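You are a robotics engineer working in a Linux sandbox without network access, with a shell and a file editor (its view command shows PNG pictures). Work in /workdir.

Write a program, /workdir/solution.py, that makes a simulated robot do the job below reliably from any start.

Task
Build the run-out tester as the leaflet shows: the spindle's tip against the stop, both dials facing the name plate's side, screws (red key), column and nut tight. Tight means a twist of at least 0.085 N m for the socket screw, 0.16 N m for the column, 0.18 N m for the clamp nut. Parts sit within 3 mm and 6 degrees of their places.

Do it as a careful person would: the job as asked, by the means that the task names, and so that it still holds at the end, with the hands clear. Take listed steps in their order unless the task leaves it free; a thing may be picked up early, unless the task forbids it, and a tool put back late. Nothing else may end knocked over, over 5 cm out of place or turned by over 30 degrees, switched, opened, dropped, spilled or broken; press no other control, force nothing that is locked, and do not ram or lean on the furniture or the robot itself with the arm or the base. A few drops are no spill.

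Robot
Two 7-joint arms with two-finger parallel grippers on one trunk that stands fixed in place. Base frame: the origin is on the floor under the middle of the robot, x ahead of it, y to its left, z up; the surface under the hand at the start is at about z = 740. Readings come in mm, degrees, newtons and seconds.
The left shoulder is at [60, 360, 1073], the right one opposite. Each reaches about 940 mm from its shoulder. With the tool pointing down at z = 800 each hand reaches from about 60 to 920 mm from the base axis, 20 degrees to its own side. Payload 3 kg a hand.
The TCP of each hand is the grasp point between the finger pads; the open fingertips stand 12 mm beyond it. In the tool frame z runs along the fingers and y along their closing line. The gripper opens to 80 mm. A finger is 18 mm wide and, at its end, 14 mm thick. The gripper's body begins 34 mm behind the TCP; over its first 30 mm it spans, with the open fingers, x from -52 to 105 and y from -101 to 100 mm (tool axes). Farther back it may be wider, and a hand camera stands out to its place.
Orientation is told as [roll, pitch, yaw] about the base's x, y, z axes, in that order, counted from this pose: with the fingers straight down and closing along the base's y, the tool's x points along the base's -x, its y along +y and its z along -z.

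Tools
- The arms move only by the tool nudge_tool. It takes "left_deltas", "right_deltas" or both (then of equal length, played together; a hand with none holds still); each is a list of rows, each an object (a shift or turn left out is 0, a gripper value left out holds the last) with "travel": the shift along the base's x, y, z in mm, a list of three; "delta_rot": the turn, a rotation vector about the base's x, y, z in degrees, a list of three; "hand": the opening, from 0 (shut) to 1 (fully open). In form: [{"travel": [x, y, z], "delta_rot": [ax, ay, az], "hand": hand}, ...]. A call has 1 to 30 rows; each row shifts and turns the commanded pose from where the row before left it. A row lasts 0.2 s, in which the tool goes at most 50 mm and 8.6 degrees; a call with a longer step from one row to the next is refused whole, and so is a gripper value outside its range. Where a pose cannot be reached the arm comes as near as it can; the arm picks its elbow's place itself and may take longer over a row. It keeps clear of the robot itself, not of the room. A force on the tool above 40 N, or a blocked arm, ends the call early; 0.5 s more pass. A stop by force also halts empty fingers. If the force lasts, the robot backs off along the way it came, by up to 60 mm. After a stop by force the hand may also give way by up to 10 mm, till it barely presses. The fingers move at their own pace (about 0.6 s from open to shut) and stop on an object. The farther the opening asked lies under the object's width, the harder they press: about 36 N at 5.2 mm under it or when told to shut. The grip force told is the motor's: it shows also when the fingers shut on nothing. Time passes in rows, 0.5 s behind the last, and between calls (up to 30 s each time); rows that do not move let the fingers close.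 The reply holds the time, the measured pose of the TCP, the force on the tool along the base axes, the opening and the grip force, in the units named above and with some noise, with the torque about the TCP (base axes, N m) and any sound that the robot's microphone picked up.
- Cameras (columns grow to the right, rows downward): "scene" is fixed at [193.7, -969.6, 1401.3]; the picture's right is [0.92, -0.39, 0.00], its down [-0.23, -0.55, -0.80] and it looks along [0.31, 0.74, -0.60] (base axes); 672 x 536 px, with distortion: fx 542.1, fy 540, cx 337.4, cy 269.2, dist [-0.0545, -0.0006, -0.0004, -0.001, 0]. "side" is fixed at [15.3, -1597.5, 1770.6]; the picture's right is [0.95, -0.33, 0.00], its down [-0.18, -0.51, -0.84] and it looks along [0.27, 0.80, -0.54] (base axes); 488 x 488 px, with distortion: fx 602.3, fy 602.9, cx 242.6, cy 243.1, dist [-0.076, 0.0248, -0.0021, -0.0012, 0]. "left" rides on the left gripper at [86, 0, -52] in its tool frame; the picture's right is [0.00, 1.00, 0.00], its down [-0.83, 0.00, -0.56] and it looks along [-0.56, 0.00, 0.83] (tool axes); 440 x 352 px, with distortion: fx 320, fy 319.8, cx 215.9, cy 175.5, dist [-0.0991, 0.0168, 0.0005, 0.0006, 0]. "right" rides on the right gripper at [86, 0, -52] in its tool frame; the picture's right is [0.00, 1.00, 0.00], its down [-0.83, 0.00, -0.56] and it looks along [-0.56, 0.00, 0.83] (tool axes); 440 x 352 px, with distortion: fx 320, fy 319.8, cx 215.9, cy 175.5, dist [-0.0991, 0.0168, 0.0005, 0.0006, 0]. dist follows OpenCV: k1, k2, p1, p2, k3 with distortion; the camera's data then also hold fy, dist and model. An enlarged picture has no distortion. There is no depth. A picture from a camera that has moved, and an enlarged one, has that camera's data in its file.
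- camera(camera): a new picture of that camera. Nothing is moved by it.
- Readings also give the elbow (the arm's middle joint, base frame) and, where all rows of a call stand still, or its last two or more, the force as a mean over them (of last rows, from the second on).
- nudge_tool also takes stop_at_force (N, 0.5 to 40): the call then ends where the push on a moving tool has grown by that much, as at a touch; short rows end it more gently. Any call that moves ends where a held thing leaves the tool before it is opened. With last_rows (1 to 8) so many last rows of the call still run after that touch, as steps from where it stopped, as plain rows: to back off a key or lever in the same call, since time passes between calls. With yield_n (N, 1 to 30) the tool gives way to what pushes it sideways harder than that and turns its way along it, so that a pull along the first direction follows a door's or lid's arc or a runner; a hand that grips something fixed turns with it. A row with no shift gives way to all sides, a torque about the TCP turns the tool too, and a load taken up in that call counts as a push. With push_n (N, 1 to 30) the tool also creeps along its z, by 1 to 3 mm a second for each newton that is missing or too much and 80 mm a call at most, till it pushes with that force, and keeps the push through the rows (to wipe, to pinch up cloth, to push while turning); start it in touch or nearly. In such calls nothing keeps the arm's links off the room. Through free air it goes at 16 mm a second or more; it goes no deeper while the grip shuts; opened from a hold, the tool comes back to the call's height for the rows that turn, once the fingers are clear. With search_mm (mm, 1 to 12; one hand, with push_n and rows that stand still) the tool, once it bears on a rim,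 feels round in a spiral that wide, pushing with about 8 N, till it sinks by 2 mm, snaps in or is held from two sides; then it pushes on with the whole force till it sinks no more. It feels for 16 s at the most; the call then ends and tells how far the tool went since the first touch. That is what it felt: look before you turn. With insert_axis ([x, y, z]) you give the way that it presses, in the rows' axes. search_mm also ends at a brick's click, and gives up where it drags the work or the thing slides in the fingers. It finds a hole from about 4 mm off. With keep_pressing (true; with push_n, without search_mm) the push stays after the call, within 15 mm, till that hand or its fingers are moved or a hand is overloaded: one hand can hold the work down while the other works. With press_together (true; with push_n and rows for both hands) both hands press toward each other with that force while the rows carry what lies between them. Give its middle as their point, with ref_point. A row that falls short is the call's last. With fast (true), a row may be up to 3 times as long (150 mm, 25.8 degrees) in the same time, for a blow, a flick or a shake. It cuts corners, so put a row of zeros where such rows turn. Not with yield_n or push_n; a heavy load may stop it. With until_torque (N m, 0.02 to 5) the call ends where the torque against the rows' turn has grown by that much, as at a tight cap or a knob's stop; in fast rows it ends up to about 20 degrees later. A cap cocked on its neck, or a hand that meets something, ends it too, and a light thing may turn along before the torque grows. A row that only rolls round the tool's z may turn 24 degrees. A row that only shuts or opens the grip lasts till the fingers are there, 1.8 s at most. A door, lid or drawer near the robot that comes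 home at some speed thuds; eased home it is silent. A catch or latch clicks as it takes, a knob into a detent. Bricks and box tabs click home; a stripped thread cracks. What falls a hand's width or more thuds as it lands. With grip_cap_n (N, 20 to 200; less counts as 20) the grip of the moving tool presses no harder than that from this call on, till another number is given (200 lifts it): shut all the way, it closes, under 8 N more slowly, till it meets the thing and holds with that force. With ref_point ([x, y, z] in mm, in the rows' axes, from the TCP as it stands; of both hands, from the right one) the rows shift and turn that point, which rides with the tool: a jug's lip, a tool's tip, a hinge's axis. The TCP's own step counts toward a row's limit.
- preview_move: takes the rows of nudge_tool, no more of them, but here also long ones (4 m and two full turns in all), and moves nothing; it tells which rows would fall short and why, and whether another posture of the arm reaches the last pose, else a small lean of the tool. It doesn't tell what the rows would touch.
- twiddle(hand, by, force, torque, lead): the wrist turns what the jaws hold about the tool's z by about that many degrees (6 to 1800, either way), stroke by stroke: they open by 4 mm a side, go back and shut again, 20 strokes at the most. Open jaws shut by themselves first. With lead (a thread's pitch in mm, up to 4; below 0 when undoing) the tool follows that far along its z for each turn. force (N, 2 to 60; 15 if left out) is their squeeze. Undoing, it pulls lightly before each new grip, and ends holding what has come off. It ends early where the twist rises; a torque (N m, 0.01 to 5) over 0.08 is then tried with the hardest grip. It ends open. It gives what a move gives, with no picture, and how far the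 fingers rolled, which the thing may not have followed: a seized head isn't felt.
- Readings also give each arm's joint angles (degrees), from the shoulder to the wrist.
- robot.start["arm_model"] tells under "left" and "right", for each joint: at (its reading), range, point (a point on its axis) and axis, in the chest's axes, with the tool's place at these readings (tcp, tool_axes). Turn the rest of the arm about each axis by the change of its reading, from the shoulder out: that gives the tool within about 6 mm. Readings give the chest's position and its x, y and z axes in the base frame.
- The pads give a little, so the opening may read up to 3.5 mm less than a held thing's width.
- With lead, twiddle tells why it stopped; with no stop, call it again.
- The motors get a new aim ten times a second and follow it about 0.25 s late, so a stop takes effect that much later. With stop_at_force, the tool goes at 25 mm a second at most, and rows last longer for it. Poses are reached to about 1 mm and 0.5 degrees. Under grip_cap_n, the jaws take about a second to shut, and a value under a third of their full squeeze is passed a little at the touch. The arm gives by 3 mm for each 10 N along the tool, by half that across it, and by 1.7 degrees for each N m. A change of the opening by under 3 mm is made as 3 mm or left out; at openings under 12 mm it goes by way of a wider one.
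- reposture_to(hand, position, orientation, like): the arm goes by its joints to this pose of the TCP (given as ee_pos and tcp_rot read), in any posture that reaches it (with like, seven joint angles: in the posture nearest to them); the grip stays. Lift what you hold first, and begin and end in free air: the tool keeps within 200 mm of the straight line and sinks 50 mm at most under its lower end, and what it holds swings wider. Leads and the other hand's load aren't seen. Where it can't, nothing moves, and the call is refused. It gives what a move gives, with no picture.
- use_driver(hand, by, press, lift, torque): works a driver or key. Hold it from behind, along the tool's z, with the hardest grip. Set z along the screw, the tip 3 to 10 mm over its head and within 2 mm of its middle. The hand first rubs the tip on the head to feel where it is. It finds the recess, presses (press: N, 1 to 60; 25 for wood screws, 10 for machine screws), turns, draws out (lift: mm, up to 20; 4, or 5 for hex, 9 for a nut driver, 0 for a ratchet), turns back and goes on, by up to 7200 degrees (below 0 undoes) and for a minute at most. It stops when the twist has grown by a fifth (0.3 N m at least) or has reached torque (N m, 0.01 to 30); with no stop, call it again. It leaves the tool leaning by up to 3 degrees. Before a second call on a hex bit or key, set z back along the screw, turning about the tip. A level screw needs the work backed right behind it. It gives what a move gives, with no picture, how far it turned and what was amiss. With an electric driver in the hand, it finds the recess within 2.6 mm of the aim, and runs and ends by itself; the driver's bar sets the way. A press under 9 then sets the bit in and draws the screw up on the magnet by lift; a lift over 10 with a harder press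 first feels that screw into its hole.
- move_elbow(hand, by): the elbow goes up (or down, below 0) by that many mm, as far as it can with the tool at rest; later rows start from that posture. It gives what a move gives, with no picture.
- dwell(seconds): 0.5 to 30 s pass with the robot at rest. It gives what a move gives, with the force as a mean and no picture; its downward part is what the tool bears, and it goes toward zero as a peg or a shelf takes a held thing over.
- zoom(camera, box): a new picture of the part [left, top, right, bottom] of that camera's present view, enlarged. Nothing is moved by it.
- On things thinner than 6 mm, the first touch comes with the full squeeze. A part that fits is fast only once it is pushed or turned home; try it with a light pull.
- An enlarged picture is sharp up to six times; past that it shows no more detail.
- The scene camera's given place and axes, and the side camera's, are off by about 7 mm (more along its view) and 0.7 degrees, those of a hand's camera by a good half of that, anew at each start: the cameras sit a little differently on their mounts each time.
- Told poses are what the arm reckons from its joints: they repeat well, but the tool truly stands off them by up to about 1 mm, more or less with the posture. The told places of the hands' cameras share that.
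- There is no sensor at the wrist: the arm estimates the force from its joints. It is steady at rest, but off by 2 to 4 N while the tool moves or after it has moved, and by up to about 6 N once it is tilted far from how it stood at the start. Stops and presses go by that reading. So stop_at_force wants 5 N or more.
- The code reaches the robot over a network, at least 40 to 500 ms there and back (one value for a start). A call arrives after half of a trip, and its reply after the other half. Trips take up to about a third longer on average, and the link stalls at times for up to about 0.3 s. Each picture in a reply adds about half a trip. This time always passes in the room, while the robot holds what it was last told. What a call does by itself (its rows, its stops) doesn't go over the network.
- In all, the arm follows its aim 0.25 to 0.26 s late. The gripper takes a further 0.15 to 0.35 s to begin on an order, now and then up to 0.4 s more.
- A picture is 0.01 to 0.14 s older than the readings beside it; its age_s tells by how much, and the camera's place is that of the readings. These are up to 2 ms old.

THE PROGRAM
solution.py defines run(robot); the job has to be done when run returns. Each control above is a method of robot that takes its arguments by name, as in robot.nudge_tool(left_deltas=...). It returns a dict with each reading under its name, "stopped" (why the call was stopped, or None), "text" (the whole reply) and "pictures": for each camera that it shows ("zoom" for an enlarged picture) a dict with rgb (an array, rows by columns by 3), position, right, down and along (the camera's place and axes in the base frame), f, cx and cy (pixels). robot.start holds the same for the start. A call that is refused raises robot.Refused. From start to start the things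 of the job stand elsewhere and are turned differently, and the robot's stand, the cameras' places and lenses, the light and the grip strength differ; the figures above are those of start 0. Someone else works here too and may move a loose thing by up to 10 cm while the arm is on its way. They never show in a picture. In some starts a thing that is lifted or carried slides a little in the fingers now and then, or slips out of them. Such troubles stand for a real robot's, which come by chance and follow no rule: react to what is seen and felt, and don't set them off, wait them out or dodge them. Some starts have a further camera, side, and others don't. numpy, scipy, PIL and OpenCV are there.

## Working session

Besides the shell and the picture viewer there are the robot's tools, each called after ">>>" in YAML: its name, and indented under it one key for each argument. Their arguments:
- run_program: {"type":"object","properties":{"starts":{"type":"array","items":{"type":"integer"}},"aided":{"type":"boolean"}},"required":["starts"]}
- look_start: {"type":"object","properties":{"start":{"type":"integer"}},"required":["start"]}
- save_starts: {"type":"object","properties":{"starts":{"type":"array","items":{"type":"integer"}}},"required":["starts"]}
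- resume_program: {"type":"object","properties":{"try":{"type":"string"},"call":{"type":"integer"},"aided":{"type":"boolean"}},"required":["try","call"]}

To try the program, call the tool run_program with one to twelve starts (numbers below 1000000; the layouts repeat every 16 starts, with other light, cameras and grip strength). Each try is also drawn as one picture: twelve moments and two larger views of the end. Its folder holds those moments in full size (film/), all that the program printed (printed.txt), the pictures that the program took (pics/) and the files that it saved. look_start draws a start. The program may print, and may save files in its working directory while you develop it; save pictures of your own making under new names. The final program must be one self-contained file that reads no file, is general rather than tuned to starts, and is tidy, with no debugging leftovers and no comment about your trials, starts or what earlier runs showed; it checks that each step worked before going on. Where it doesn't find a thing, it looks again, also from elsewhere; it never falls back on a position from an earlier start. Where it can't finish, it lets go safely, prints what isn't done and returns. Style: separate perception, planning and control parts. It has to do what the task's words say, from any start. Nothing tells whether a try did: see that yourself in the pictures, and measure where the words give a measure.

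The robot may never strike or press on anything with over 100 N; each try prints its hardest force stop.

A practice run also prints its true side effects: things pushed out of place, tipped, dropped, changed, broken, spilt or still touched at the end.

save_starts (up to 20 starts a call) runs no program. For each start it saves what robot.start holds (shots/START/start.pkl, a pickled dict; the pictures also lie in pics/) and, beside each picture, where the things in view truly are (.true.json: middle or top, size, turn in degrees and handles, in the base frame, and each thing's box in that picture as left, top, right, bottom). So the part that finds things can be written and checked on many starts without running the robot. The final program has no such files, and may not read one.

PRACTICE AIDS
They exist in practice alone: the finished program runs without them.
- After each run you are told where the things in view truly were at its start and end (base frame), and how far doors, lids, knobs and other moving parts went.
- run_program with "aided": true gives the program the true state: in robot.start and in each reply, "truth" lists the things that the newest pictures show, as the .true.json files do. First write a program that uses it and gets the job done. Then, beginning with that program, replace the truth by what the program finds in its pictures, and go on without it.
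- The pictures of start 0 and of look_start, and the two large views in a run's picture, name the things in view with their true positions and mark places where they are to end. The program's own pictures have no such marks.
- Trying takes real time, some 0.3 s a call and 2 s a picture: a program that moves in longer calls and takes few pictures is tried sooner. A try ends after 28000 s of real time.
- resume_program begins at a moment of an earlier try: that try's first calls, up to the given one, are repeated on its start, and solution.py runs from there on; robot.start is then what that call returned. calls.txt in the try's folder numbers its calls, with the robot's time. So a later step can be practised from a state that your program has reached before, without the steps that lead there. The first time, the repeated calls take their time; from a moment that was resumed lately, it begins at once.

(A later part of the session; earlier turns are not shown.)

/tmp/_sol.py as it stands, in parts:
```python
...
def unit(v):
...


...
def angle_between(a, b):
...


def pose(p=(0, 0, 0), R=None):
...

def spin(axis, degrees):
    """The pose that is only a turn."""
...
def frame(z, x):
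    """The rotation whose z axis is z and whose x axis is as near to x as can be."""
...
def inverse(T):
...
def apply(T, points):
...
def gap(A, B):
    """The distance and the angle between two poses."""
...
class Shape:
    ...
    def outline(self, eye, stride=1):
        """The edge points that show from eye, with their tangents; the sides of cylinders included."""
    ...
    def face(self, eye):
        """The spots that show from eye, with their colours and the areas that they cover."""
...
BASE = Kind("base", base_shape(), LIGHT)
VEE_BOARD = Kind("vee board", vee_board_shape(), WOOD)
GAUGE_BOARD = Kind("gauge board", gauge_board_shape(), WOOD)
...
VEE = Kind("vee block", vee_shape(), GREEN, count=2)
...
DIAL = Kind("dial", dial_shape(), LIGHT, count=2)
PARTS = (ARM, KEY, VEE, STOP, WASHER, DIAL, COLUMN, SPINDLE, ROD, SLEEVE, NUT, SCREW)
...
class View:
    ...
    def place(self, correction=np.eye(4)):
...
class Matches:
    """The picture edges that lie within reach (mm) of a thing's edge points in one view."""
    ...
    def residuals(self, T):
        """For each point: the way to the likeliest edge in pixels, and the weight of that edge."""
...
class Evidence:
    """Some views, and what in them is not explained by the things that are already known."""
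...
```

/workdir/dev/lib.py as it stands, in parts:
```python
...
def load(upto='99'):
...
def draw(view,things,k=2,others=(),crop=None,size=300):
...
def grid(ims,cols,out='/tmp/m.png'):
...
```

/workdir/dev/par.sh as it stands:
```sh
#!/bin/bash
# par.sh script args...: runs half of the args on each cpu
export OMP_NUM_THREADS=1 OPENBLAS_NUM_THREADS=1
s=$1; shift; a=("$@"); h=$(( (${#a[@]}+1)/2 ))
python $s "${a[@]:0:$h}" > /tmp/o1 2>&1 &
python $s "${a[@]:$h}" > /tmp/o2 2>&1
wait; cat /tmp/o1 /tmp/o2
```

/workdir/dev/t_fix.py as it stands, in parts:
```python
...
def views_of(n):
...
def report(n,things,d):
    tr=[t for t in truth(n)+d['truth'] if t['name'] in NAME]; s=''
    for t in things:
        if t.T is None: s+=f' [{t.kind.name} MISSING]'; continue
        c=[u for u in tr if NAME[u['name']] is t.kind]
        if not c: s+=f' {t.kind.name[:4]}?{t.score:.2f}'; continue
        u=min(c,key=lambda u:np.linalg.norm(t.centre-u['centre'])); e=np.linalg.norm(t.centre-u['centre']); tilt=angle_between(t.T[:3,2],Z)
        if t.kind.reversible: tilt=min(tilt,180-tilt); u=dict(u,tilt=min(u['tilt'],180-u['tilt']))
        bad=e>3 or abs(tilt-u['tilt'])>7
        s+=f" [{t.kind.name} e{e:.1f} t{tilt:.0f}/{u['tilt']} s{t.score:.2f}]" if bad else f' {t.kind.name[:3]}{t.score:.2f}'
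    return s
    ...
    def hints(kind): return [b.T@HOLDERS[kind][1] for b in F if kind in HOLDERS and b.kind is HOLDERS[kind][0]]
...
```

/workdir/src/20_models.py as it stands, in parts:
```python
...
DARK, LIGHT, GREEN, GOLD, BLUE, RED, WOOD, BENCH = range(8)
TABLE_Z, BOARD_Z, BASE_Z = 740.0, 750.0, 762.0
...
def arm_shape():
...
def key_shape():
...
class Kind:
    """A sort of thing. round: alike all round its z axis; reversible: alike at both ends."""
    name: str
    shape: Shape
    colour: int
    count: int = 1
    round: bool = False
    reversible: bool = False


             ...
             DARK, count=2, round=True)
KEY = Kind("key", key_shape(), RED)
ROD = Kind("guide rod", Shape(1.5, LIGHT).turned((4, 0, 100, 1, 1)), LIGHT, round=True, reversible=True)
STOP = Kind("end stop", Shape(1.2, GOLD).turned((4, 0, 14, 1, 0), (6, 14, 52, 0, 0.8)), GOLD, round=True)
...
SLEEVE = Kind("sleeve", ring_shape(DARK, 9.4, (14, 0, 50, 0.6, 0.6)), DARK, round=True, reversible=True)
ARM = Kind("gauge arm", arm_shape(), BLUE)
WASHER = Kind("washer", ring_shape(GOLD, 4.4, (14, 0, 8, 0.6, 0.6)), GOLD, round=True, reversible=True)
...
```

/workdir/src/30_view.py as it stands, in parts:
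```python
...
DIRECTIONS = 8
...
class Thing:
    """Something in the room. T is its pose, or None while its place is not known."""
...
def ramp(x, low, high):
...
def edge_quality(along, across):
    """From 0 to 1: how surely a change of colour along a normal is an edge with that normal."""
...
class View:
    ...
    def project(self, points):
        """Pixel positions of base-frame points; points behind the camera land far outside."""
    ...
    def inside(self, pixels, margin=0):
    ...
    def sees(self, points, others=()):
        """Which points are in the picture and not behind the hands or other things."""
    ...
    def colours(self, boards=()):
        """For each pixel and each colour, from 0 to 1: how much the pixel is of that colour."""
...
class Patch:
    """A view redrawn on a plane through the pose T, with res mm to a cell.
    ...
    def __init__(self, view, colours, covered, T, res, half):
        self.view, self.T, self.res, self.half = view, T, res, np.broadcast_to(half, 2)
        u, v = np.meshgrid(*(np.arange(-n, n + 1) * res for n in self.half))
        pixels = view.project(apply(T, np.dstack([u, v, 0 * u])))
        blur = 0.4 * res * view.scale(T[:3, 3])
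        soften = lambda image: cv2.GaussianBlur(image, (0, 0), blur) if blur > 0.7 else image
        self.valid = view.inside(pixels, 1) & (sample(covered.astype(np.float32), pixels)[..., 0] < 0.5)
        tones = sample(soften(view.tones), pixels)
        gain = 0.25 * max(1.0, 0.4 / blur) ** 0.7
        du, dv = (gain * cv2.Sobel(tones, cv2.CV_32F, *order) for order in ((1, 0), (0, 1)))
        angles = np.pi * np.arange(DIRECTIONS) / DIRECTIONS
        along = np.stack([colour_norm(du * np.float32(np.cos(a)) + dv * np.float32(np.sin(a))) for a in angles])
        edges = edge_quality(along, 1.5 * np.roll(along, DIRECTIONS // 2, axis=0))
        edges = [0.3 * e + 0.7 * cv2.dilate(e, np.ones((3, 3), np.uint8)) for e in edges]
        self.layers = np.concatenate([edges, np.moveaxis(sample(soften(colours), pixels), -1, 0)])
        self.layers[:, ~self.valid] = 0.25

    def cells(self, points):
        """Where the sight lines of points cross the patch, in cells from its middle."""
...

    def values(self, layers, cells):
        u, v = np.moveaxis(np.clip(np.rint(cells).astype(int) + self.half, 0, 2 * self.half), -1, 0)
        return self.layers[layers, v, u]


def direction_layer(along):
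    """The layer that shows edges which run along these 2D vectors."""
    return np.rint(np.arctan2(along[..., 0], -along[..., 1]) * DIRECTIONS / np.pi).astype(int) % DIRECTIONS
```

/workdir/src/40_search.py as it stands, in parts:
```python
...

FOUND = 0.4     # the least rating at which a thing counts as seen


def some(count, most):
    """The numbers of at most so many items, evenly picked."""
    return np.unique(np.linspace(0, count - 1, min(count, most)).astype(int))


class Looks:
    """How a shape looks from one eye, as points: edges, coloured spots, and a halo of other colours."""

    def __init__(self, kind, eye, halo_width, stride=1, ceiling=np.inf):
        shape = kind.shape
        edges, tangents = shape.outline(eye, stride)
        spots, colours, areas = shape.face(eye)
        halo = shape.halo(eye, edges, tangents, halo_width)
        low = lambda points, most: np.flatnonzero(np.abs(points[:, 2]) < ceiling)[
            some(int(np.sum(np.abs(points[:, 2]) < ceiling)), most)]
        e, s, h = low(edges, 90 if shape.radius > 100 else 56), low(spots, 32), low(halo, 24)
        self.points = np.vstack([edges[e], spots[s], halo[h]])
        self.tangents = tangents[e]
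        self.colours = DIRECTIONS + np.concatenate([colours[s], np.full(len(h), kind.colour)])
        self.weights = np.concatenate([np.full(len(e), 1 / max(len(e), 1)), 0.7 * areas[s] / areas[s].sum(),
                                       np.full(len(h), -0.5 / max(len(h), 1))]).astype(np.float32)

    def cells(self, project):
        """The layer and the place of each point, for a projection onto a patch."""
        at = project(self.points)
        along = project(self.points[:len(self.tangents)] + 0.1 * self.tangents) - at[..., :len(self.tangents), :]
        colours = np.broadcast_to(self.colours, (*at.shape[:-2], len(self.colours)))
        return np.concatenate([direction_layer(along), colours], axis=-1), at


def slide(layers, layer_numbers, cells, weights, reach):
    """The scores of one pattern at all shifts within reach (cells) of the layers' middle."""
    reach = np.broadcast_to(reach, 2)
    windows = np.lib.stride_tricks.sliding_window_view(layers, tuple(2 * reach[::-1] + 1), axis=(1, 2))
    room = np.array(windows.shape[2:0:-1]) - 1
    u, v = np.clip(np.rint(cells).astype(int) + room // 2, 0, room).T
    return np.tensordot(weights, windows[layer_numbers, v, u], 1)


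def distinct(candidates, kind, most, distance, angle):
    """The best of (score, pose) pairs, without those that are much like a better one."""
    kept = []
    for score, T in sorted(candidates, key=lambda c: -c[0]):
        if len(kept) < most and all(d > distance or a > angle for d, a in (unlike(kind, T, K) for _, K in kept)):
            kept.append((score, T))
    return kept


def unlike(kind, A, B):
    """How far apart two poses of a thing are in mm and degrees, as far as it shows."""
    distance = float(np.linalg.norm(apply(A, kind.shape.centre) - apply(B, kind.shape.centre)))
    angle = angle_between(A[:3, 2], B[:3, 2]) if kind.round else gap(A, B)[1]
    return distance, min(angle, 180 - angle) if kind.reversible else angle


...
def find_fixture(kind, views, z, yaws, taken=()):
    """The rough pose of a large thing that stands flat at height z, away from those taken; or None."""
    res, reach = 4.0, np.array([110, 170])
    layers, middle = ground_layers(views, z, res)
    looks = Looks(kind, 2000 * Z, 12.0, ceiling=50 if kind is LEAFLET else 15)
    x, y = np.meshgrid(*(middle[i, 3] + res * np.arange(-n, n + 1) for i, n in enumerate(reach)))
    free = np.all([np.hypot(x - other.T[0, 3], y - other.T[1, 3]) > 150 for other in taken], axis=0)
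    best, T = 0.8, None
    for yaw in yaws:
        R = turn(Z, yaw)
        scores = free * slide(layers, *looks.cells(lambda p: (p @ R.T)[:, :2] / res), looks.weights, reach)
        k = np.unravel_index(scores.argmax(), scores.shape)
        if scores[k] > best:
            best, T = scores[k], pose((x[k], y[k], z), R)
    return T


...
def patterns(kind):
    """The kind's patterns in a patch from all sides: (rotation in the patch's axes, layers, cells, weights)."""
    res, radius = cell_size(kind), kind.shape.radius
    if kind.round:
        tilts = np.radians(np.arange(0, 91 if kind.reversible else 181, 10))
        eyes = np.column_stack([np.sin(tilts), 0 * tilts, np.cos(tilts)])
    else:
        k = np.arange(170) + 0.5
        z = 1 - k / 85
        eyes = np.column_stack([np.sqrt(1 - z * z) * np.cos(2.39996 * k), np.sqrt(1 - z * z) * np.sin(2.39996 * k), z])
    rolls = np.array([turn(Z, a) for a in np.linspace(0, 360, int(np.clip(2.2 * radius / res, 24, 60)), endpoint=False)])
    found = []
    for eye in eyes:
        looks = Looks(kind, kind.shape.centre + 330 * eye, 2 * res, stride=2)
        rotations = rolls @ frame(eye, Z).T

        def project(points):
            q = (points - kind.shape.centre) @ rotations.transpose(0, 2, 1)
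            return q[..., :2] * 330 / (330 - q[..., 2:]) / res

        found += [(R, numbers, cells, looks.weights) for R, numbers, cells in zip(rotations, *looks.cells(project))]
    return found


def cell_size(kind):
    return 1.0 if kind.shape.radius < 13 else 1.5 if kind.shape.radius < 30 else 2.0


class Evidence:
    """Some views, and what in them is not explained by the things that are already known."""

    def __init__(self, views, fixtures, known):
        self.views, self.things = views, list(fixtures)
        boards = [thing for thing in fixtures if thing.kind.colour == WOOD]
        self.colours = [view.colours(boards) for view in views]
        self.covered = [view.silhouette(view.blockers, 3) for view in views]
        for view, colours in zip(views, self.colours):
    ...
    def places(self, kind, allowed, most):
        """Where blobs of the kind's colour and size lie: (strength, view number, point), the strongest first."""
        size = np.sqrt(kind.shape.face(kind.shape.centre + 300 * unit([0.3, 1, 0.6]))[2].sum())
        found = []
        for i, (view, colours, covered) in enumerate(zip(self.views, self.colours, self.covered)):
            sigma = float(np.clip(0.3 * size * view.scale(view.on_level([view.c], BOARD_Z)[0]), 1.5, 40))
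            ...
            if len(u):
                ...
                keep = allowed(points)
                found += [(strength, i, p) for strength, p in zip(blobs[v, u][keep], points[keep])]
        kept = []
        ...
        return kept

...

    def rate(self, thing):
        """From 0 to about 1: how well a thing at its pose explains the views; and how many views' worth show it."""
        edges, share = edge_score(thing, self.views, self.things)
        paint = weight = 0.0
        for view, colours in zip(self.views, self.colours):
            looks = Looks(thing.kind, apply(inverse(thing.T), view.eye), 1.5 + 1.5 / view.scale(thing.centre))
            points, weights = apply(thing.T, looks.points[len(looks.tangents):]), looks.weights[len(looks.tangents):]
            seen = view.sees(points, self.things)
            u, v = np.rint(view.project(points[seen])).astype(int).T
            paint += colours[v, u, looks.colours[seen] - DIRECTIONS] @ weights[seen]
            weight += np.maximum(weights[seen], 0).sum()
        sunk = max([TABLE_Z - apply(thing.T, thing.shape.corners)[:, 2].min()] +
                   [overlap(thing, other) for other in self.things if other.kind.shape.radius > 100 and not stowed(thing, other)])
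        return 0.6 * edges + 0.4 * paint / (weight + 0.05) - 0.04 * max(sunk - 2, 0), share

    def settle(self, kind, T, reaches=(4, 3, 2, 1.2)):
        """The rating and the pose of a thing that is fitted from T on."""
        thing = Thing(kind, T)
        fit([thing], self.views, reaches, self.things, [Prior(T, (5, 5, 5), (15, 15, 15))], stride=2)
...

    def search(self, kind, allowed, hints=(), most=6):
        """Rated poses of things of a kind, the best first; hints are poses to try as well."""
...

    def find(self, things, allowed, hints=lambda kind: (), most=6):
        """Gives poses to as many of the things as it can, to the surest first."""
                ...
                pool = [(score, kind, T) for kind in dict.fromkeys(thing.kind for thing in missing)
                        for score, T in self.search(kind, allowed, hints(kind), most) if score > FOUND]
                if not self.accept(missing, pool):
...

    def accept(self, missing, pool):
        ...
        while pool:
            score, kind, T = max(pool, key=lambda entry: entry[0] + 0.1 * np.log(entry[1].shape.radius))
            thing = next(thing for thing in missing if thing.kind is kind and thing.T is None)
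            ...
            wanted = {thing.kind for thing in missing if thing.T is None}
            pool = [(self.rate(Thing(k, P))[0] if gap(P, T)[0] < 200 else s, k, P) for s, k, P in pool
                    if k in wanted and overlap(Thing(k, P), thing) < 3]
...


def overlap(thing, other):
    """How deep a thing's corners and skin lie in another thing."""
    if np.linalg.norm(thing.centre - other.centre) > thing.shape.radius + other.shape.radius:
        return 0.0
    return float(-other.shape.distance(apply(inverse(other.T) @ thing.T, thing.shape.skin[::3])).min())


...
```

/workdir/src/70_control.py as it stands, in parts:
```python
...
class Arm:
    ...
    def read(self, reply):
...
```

View /tmp/m.png

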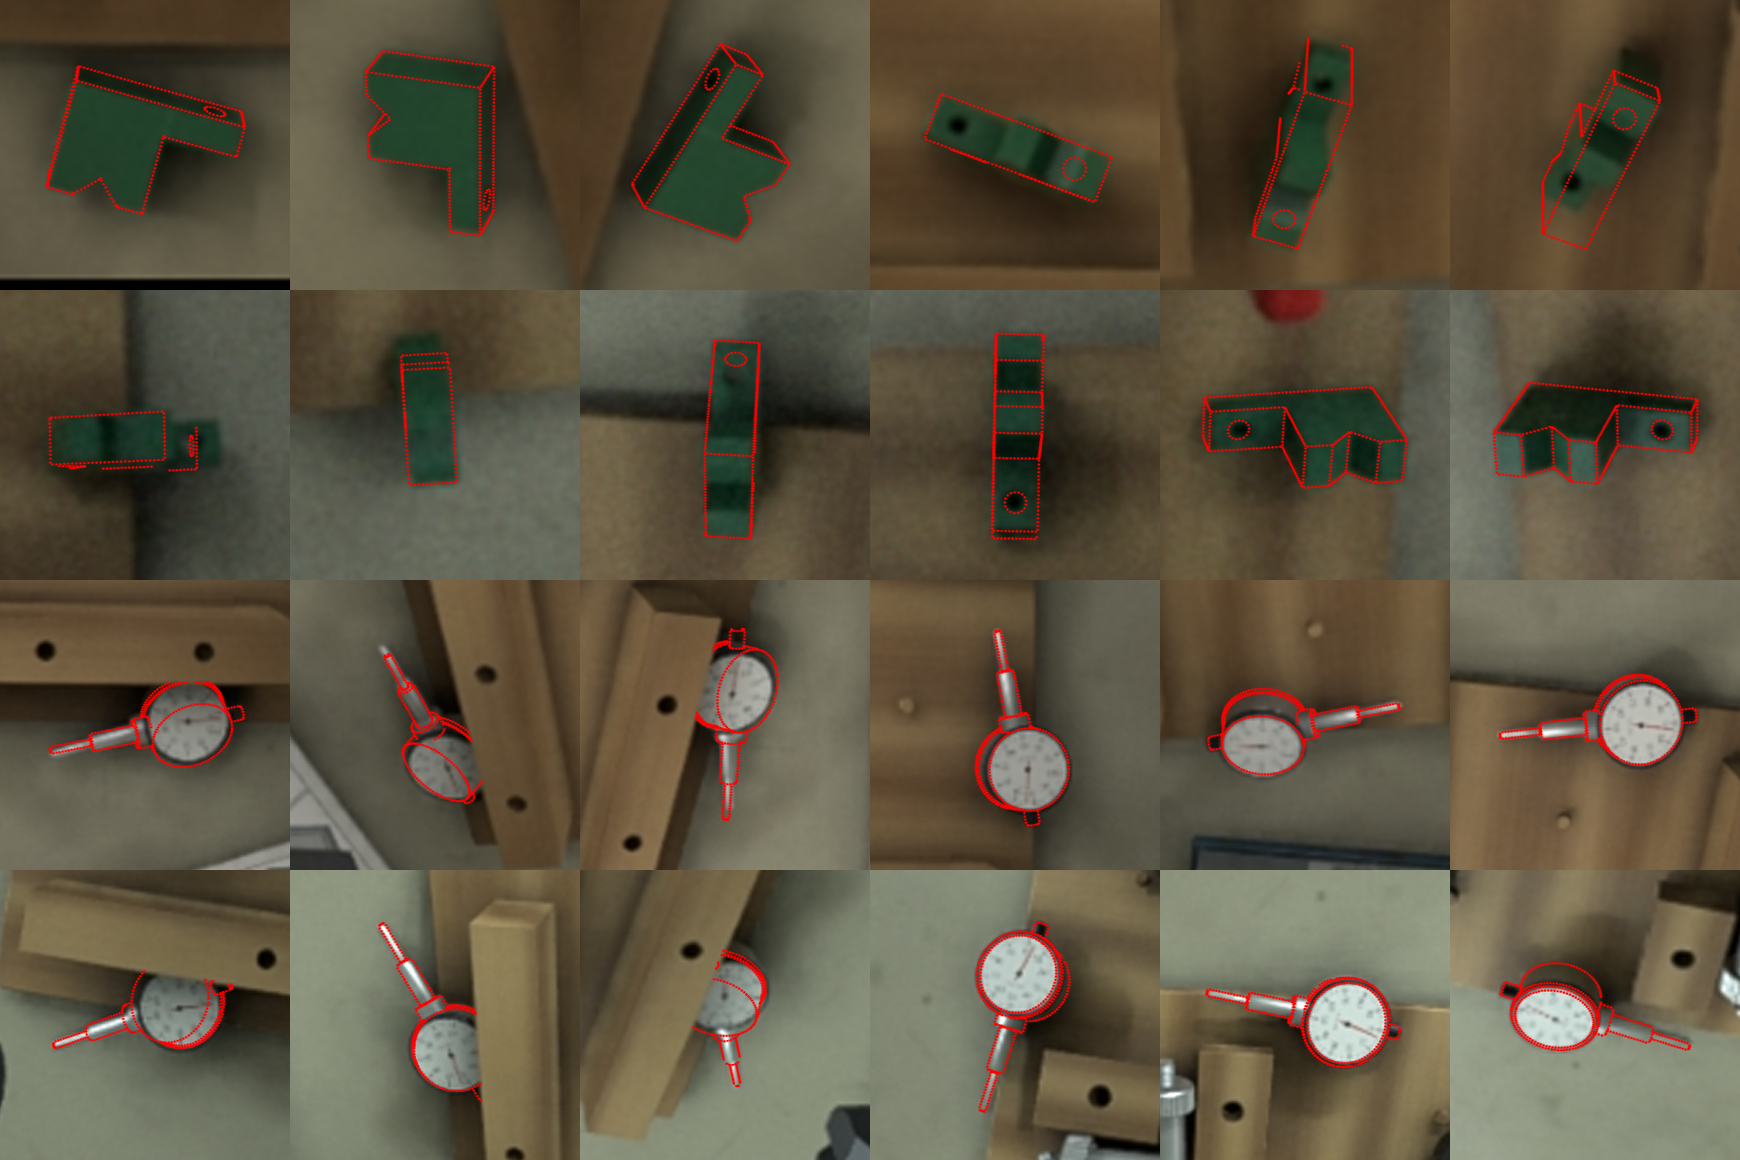

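```bash
cd /workdir; python - <<'E'
s=open('src/20_models.py').read()
s=s.replace('''    """A sort of thing. round: alike all round its z axis; reversible: alike at both ends."""''','''    """A sort of thing. round: alike all round its z axis; flip: an axis about which half a turn changes nothing."""''')
s=s.replace('''    reversible: bool = False
''','''    flip: np.ndarray = None

    def likenesses(self, T):
        """The poses that look just like T, the most upright first; turns of a round thing are left out."""
        if self.flip is None:
            return [T]
        flipped = T @ pose(self.shape.centre) @ spin(self.flip, 180) @ pose(-self.shape.centre)
        return [T, flipped] if T[2, 2] >= flipped[2, 2] - 1e-9 else [flipped, T]
''')
s=s.replace('reversible=True','flip=X').replace('arm_shape(), BLUE)','arm_shape(), BLUE, flip=Y)').replace('key_shape(), RED)','key_shape(), RED, flip=Z)')
open('src/20_models.py','w').write(s)

s=open('src/40_search.py').read()
i=s.index('def slide('); j=s.index('def distinct')
s=s[:i]+'''def sliding(layers, reach, stride=1):
    """A function that scores a pattern at the shifts within reach (cells) of the layers' middle."""
    reach = np.broadcast_to(reach, 2)
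    windows = np.lib.stride_tricks.sliding_window_view(layers, tuple(2 * reach[::-1] + 1), axis=(1, 2))
    room = np.array(windows.shape[2:0:-1]) - 1
    windows = windows[..., ::stride, ::stride]

    def scores(numbers, cells, weights):
        u, v = np.clip(np.rint(cells).astype(int) + room // 2, 0, room).T
        return (weights @ windows[numbers, v, u].reshape(len(u), -1)).reshape(windows.shape[3:])

    return scores


'''+s[j:]
s=s.replace('''    angle = angle_between(A[:3, 2], B[:3, 2]) if kind.round else gap(A, B)[1]
    return distance, min(angle, 180 - angle) if kind.reversible else angle
''','''    return distance, min(angle_between(A[:3, 2], C[:3, 2]) if kind.round else gap(A, C)[1] for C in kind.likenesses(B))
''')
s=s.replace("    best, T = 0.8, None\n","    slide, best, T = sliding(layers, reach), 0.8, None\n")
s=s.replace("slide(layers, *looks.cells(lambda p: (p @ R.T)[:, :2] / res), looks.weights, reach)","slide(*looks.cells(lambda p: (p @ R.T)[:, :2] / res), looks.weights)")
s=s.replace("np.arange(0, 91 if kind.reversible else 181, 10)","np.arange(0, 181, 10)")
i=s.index('        kept = []\n        for strength, i, point'); j=s.index('    def rate(self')
s=s[:i]+'''        merged = []
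        for strength, point in sorted(found, key=lambda f: -f[0]):
            near = [m for m in merged if np.linalg.norm(m[1] / m[0] - point) < 0.45 * kind.shape.radius + 6]
            if near:
                near[0][:] = near[0][0] + strength, near[0][1] + strength * point
            else:
                merged.append([strength, strength * point])
        return [total / strength for strength, total in sorted(merged, key=lambda m: -m[0])[:most]]

    def patch(self, number, point, res, half):
        """A view's patch that faces its camera; what stands in front of the point's level is blanked out."""
        view = self.views[number]
        patch = Patch(view, self.colours[number], self.covered[number], pose(point, frame(view.eye - point, X)), res, half)
        sight = patch.points.reshape(-1, 3) - view.eye
        level = view.eye + sight * ((point[2] + 4 - view.eye[2]) / np.minimum(sight[:, 2:], -1e-3))
        patch.blank(~view.sees(level, self.things).reshape(patch.valid.shape))
        return patch

    def guesses(self, kind, point):
        """Rough rated poses of a thing near a point: its patterns are slid over each view, and the views vote."""
        res, shape = cell_size(kind), kind.shape
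        reach = 2 * int((0.5 * shape.radius + 14) / res / 2)
        patches = [self.patch(i, point, res, int(shape.radius / res) + reach + 4)
                   for i, view in enumerate(self.views) if view.inside(view.project(point), 3)]
        patches = sorted(patches, key=lambda patch: -patch.valid.mean())[:3]
        if not patches:
            return []
        rotations = np.array([R for R, *_ in patterns(kind)])
        tried = patches[0].T[:3, :3] @ rotations
        signature = lambda R: R[:, :, 2] if kind.round else R.reshape(-1, 9)
        steps = np.arange(-reach, reach + 1, 1.5) * res
        centres = point + np.array(list(itertools.product(steps, steps, steps[::2] * 1.3)))
        centres = centres[(centres[:, 2] > TABLE_Z) & (np.linalg.norm(centres - point, axis=1) < 1.1 * reach * res)]
        votes = []
        for patch in patches:
            slide = sliding(patch.layers, reach, 2)
            scores = np.array([slide(*pattern[1:]).ravel() for pattern in patterns(kind)])
            nearest = cKDTree(signature(patch.T[:3, :3] @ rotations)).query(signature(tried))[1]
            u, v = np.clip(np.rint((patch.cells(centres) + reach) / 2).astype(int), 0, reach).T
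            votes.append((scores[nearest], v * (reach + 1) + u))
        hopeful = np.argsort(-sum(scores.max(axis=1) for scores, _ in votes))[:1200]
        lowest = ((shape.corners - shape.centre) @ tried[hopeful, 2].T).min(axis=0)[:, None] + centres[:, 2]
        total = sum(scores[hopeful][:, cell] for scores, cell in votes) / len(votes)
        total -= 0.02 * np.maximum(TABLE_Z - 2 - lowest, 0) + 0.003 * np.maximum(lowest - BOARD_Z - 2, 0)
        best = total.argmax(axis=1)
        rated = [(total[k, best[k]], pose(centres[best[k]], tried[hopeful[k]]) @ pose(-shape.centre))
                 for k in np.argsort(-total.max(axis=1))[:60]]
        return distinct(rated, kind, 7, 4, 17)

'''+s[j:]
s=s.replace("found += [(strength, i, p) for strength, p in zip(blobs[v, u][keep], points[keep])]","found += zip(blobs[v, u][keep], points[keep])")
s=s.replace("for i, (view, colours, covered) in enumerate(zip(self.views, self.colours, self.covered)):","for view, colours, covered in zip(self.views, self.colours, self.covered):")
s=s.replace("lie: (strength, view number, point), the strongest first","lie, the plainest first")
i=s.index('    def search(self'); j=s.index('    def find(self')
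s=s[:i]+'''    def polish(self, kind, score, T):
        """Tries turned copies of a fitted pose, for as long as one of them fits better."""
        middle = pose(kind.shape.centre)
        turns = [spin(axis, a) for axis in ((X, Y) if kind.round else (X, Y, Z)) for a in (-22, 22, 180)]
        while True:
            best = max((self.settle(kind, T @ middle @ S @ inverse(middle)) for S in turns), key=lambda rated: rated[0])
            if best[0] < score + 0.01:
                return score, kind.likenesses(T)[0]
            score, T = best

    def search(self, kind, allowed, hints=(), most=4):
        """Rated poses of things of a kind, the best first. Hints are poses that are likely."""
        rated = [(score + 0.1, T) for score, T in (self.settle(kind, T) for T in hints) if score > FOUND]
        if len(rated) < kind.count:
            rough = [guess for point in self.places(kind, allowed, most) for guess in self.guesses(kind, point)]
            fitted = [self.settle(kind, T) for _, T in distinct(rough, kind, 3 * most + 2, 3, 12)]
            apart = distinct(fitted, kind, kind.count + 1, 0.5 * kind.shape.radius, 180)
            rated += [self.polish(kind, *entry) for entry in apart if entry[0] > FOUND - 0.08]
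        return rated

'''+s[j:]
s=s.replace("hints=lambda kind: (), most=6","hints=lambda kind: (), most=4").replace("self.search(kind, allowed, hints(kind), most) if","self.search(kind, allowed, hints(kind), most + kind.count) if").replace("hints=lambda kind: (), most=4","hints=lambda kind: (), most=3")
s=s.replace("if gap(P, T)[0] < 200 else s","if overlap(Thing(k, P), thing) > -10 else s")
s=s.replace('''        return 0.0
    return float(-other''','''        return -np.inf
    return float(-other''')
open('src/40_search.py','w').write(s)

s=open('src/30_view.py').read()
s=s.replace("        pixels = view.project(apply(T, np.dstack([u, v, 0 * u])))\n","        self.points = apply(T, np.dstack([u, v, 0 * u]))\n        pixels = view.project(self.points)\n")
s=s.replace("        self.layers[:, ~self.valid] = 0.25\n","""        self.blank(~self.valid)

    def blank(self, cells):
        self.valid &= ~cells
        self.layers[:, cells] = 0.25
""")
i=s.index('    def values(self'); j=s.index('def direction_layer')
s=s[:i].rstrip()+'\n\n\n'+s[j:]
open('src/30_view.py','w').write(s)
s=open('dev/t_fix.py').read()
s=s.replace("if t.kind.reversible:","if t.kind.flip is X:")
open('dev/t_fix.py','w').write(s)
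E
dev/par.sh dev/t_fix.py 0 1 2 9
```

```text
0  gau0.76 key?0.80 vee0.62 vee0.60 end0.79 was0.65 dia0.57 [dial e5.5 t98/90 s0.52] col0.52 spi0.71 gui0.55 sle0.64 cla0.63 soc0.54 soc0.53 4 21
1  gau0.77 key?0.79 vee0.61 vee0.60 end0.77 was0.72 [dial e5.5 t91/90 s0.47] dia0.62 col0.70 spi0.73 gui0.59 sle0.66 cla0.68 soc0.57 soc0.56 4 28
2  gau0.74 key?0.79 vee0.66 [vee block e15.5 t114/0 s0.45] end0.76 was0.67 dia0.56 dia0.54 col0.59 spi0.74 gui0.58 sle0.59 cla0.71 soc0.55 [socket screw e1.4 t89/81 s0.48] 4 23
9  gau0.74 key?0.77 vee0.60 vee0.59 end0.72 was0.79 dia0.59 dia0.58 col0.60 spi0.70 gui0.53 sle0.51 cla0.63 soc0.56 soc0.48 3 20
```

```bash
cd /workdir; cat > dev/dbg.py <<'E'
import sys; sys.path.insert(0,'dev'); from t_fix import *
KINDS={k.name:k for k in PARTS+(BASE,VEE_BOARD,GAUGE_BOARD)}
def setup(n):
    d,cams,V=views_of(n); th,mo=pickle.load(open(f'/tmp/fix{n}.pkl','rb'))
    for c,m in zip(cams.values(),mo): c.mount=m
    for v in V: v.place()
    return V,[Thing(KINDS[k],T) for k,T in th]
if __name__=='__main__':
  ims=[]
  for n,kind,vs,c in ((2,VEE,(2,4,6),None),(0,DIAL,(3,5,7),None)):
    V,th=setup(n); ev=Evidence([V[i] for i in vs],th[:3],[])
    for p in ev.places(kind,lambda p:(np.abs(apply(inverse(th[1+vs[0]%2].T),p)[:,:2])<(240,235)).all(1),4):
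        g=ev.guesses(kind,p); r=[ev.settle(kind,T) for s,T in g]
        print(p.round(),[(round(float(s),2),round(float(f),2),round(angle_between(T[:3,2],Z)),round(angle_between(F[:3,2],Z))) for (s,T),(f,F) in zip(g,r)])
        if max(s for s,T in g)>.7:
          for k in (0,1): ims+=[draw(V[i],[Thing(kind,g[k][1]),Thing(kind,r[k][1])],crop=(p,50),size=250) for i in vs]
  grid(ims,6)
E
python dev/dbg.py
```

```text
[585. 337. 758.] [(1.18, 0.66, 85, 88), (1.14, 0.66, 74, 88), (1.11, 0.66, 91, 88), (1.1, 0.66, 98, 88), (1.1, 0.66, 105, 88), (1.1, 0.66, 63, 88), (1.09, 0.66, 89, 88)]
[381. 380. 758.] [(1.2, 0.41, 117, 115), (1.16, 0.44, 130, 129), (1.16, 0.38, 157, 162), (1.14, 0.33, 132, 139), (1.14, 0.33, 104, 109), (1.13, 0.4, 176, 167), (1.12, 0.31, 142, 148)]
[ 475. -334.  758.] [(1.29, 0.55, 100, 94), (1.26, 0.43, 106, 100), (1.24, 0.56, 70, 89), (1.24, 0.45, 82, 90), (1.23, 0.44, 76, 87), (1.23, 0.46, 101, 93), (1.23, 0.57, 95, 90)]
[ 399. -535.  758.] [(1.17, 0.5, 68, 75), (1.17, 0.52, 87, 90), (1.14, 0.52, 96, 98), (1.14, 0.48, 92, 87), (1.13, 0.46, 84, 86), (1.12, 0.49, 72, 82), (1.12, 0.41, 83, 79)]
[ 375. -443.  758.] [(0.93, 0.19, 65, 64), (0.91, 0.18, 112, 118), (0.89, 0.18, 127, 127), (0.88, 0.16, 141, 148), (0.88, 0.26, 75, 70), (0.87, -0.12, 102, 108), (0.87, 0.15, 82, 86)]
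[ 293. -351.  758.] [(0.84, 0.19, 54, 41), (0.82, 0.24, 63, 63), (0.82, 0.16, 77, 62), (0.8, 0.17, 99, 108), (0.79, -0.05, 12, 15), (0.79, 0.13, 27, 29), (0.78, 0.18, 72, 72)]
```

View /tmp/m.png

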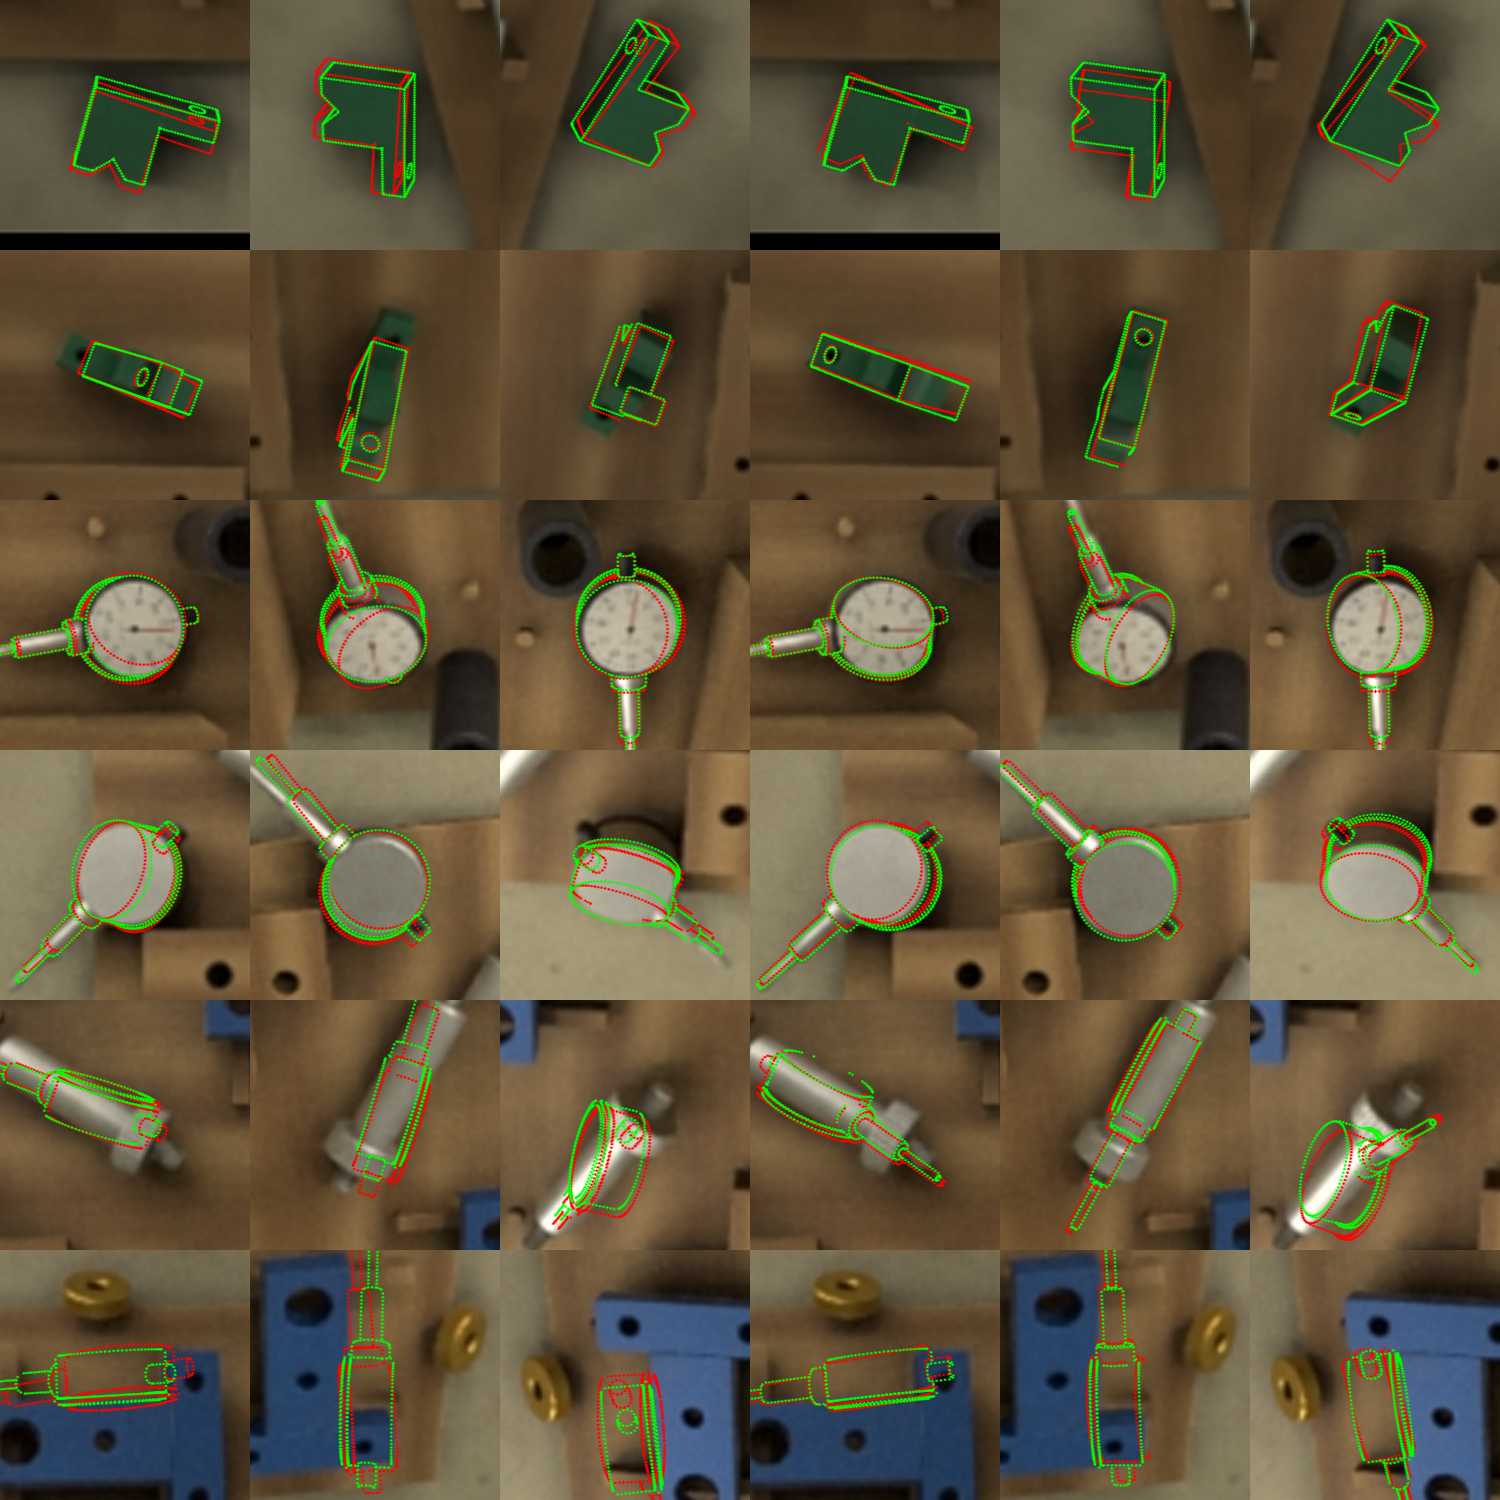

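```bash
cd /workdir; python - <<'E'
s=open('src/40_search.py').read()
i=s.index('class Looks'); j=s.index('    def cells(self, project)')
s=s[:i]+'''class Looks:
    """How a shape looks from one eye, as points: edges, coloured spots, and a halo of other colours.

    A pattern's score is weights @ values + bias: the more it shows of what is there, the higher."""

    def __init__(self, kind, eye, cell, ceiling=np.inf):
        shape = kind.shape
        edges, tangents = shape.outline(eye)
        flat = (edges - shape.centre) @ frame(eye - shape.centre, X)[:, :2]
        apart = np.sort(np.unique(np.floor(flat / cell), axis=0, return_index=True)[1])
        edges, tangents = edges[apart], tangents[apart]
        spots, colours, areas = shape.face(eye)
        halo = shape.halo(eye, edges, tangents, cell)
        e, s, h = (some(np.flatnonzero(np.abs(points[:, 2]) < ceiling), most) for points, most in
                   ((edges, 110 if shape.radius > 100 else 70), (spots, 36), (halo, 24)))
        self.points = np.vstack([edges[e], spots[s], halo[h]])
        self.tangents = tangents[e]
        self.colours = DIRECTIONS + np.concatenate([colours[s], np.full(len(h), kind.colour)])
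        self.length, self.area = len(edges) * cell, areas.sum()
        self.weights = np.concatenate([np.full(len(e), 1 / max(len(e), 1)), areas[s] / areas[s].sum(),
                                       np.full(len(h), -1 / max(len(h), 1))]).astype(np.float32)
        self.parts = np.repeat([0, 1, 2], [len(e), len(s), len(h)])

    def scaled(self, kind):
        """The weights and the bias of the score."""
        length, area = (np.array([self.length, self.area]) / usual_looks(kind)) ** 0.8
        return (self.weights * np.array([length, area, 0.4], np.float32)[self.parts]), -0.3 * length - 0.45 * area

'''+s[j:]
s=s.replace('''def some(count, most):
    """The numbers of at most so many items, evenly picked."""
    return np.unique(np.linspace(0, count - 1, min(count, most)).astype(int))
''','''def some(items, most):
    """At most so many of the items, evenly picked."""
    return items[np.linspace(0, len(items) - 1, min(len(items), most)).astype(int)]


def directions(count):
    """Unit vectors spread evenly over the sphere."""
    k = np.arange(count) + 0.5
    z = 1 - 2 * k / count
    return np.column_stack([np.sqrt(1 - z * z) * np.cos(2.39996 * k), np.sqrt(1 - z * z) * np.sin(2.39996 * k), z])


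def cell_size(kind):
    return 1.0 if kind.shape.radius < 13 else 1.5 if kind.shape.radius < 35 else 2.0


@lru_cache(maxsize=None)
def usual_looks(kind):
    """The mean length of the edges, and the mean area, that a thing shows."""
    looks = [Looks(kind, kind.shape.centre + 330 * eye, 1.5 * cell_size(kind)) for eye in directions(20)]
    return np.mean([(look.length, look.area) for look in looks], axis=0)
''')
s=s.replace('''def cell_size(kind):
    return 1.0 if kind.shape.radius < 13 else 1.5 if kind.shape.radius < 30 else 2.0


class Evidence''','class Evidence')
i=s.index('        k = np.arange(170) + 0.5'); j=s.index('    rolls = np.array')
s=s[:i]+'        eyes = directions(170)\n'+s[j:]
s=s.replace("looks = Looks(kind, kind.shape.centre + 330 * eye, 2 * res, stride=2)","looks = Looks(kind, kind.shape.centre + 330 * eye, 1.5 * res)\n        weights, bias = looks.scaled(kind)")
s=s.replace("(R, numbers, cells, looks.weights) for","(R, bias, numbers, cells, weights) for").replace("(rotation in the patch's axes, layers,","(rotation in the patch's axes, bias, layers,")
s=s.replace("np.array([slide(*pattern[1:]).ravel() for pattern in patterns(kind)])","np.array([slide(*pattern).ravel() + np.float32(bias) for _, bias, *pattern in patterns(kind)])")
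s=s.replace("size = np.sqrt(kind.shape.face(kind.shape.centre + 300 * unit([0.3, 1, 0.6]))[2].sum())","size = np.sqrt(usual_looks(kind)[1])")
s=s.replace("    slide, best, T = sliding(layers, reach), 0.8, None\n","    slide, best, T = sliding(layers, reach), 0.7, None\n")
i=s.index('    def rate(self'); j=s.index('        sunk = max(')
s=s[:i]+'''    def rate(self, thing):
        """How well a thing at its pose explains the views (1 is very well); and how many views' worth show it."""
        total = shares = 0.0
        for view, colours in zip(self.views, self.colours):
            matches = Matches(view, thing, 1.0, self.things)
            if matches.count < 4:
                continue
            looks = Looks(thing.kind, apply(inverse(thing.T), view.eye), 1.5 * cell_size(thing.kind))
            weights, bias = looks.scaled(thing.kind)
            points = apply(thing.T, looks.points[looks.parts > 0])
            seen = view.sees(points, self.things)
            u, v = np.rint(view.project(points[seen])).astype(int).T
            paint = np.where(looks.parts[looks.parts > 0] == 1, 0.7, 0.1)
            paint[seen] = colours[v, u, looks.colours[seen] - DIRECTIONS]
            edges = np.full(len(looks.tangents), 1.6 * matches.residuals(thing.T)[1].mean())
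            total += matches.share * (weights @ np.concatenate([edges, paint]) + bias)
            shares += matches.share
'''+s[j:]
s=s.replace("return 0.6 * edges + 0.4 * paint / (weight + 0.05) - 0.04 * max(sunk - 2, 0), share","return total / (shares + 1e-9) - 0.08 * max(sunk - 2, 0), shares")
s=s.replace("FOUND = 0.4 ","FOUND = 0.3 ").replace("(score + 0.1, T)","(score + 0.2, T)").replace("FOUND - 0.08","FOUND - 0.15").replace("0.1 * np.log","0.2 * np.log").replace("score + 0.01","score + 0.02")
s=s.replace("total -= 0.02 * np.maximum(TABLE_Z - 2 - lowest, 0) + 0.003 *","total -= 0.02 * np.maximum(TABLE_Z - 2 - lowest, 0) + 0.004 *")
s=s.replace("for a in (-22, 22, 180)]","for a in (-25, 25, 180)]\n        turns += [spin(Z, a) for a in (-55, 55, -90, 90, -130, 130) if kind is DIAL]")
open('src/40_search.py','w').write(s)
s=open('src/30_view.py').read()
s=s.replace("edges = edge_quality(along, 1.5 * np.roll(along, DIRECTIONS // 2, axis=0))","""strongest = along.max(axis=0)
        ridge = ramp(strongest / (cv2.blur(strongest, (5, 5)) + 1), 0.8, 1.3)
        edges = ridge * edge_quality(0.7 * along, np.roll(along, DIRECTIONS // 2, axis=0))""")
open('src/30_view.py','w').write(s)
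E
python dev/dbg.py;  dev/par.sh dev/t_fix.py 0 1 2 9
```

```text
[585. 337. 758.] [(0.66, 1.1, 87, 88), (0.59, 1.1, 104, 88), (0.46, 1.11, 74, 88), (0.46, 0.96, 60, 85), (0.46, -0.03, 62, 64), (0.44, 0.5, 110, 104), (0.42, 1.1, 81, 88)]
[381. 380. 758.] [(0.34, 0.13, 57, 63), (0.33, 0.68, 7, 1), (0.33, 0.69, 14, 1), (0.32, 0.2, 176, 172), (0.31, 0.68, 8, 1), (0.31, 0.22, 129, 130), (0.29, 0.39, 120, 119)]
[ 475. -334.  758.] [(0.72, 0.82, 94, 93), (0.7, 0.85, 89, 91), (0.7, 0.85, 104, 91), (0.69, 0.75, 100, 95), (0.67, 0.72, 106, 95), (0.66, 0.8, 76, 80), (0.66, 0.58, 91, 95)]
[ 399. -535.  758.] [(0.64, 0.75, 90, 90), (0.62, 0.76, 96, 90), (0.6, 0.77, 81, 91), (0.6, 0.72, 73, 77), (0.59, 0.71, 78, 77), (0.57, 0.79, 102, 89), (0.56, 0.64, 83, 85)]
[ 376. -442.  758.] [(0.18, -0.14, 100, 105), (0.18, -0.31, 92, 111), (0.18, 0.07, 86, 85), (0.18, -0.15, 97, 105), (0.18, -0.14, 112, 116), (0.17, 0.11, 81, 78), (0.17, -0.03, 81, 78)]
[ 216. -405.  758.] [(0.24, 0.16, 69, 57), (0.24, 0.12, 96, 87), (0.23, 0.1, 102, 120), (0.23, 0.12, 49, 51), (0.22, 0.15, 83, 78), (0.21, 0.14, 81, 59), (0.21, 0.1, 136, 152)]
0  gau1.38 key?0.99 vee0.85 vee0.80 end0.89 was0.95 dia0.86 dia0.77 col0.77 spi1.12 [guide rod MISSING] sle0.79 cla0.95 soc0.67 soc0.52 4 26
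1  gau1.38 key?0.93 vee0.87 vee0.85 end0.83 was1.29 dia0.89 dia0.66 col1.17 spi1.21 gui0.52 sle0.86 cla1.11 soc0.75 soc0.70 3 20
2  gau1.28 key?0.94 vee1.11 vee0.68 end0.79 was1.01 dia0.73 dia0.70 col0.80 spi1.25 [guide rod e136.2 t89/0 s0.34] sle0.78 cla1.17 soc0.68 [socket screw e296.4 t84/81 s0.44] 4 25
9  gau1.41 key?0.91 vee0.82 vee0.59 end0.79 was1.56 dia0.87 dia0.85 col1.01 spi1.14 [guide rod e139.6 t88/0 s0.47] sle0.65 cla0.93 soc0.72 soc0.49 3 22
```

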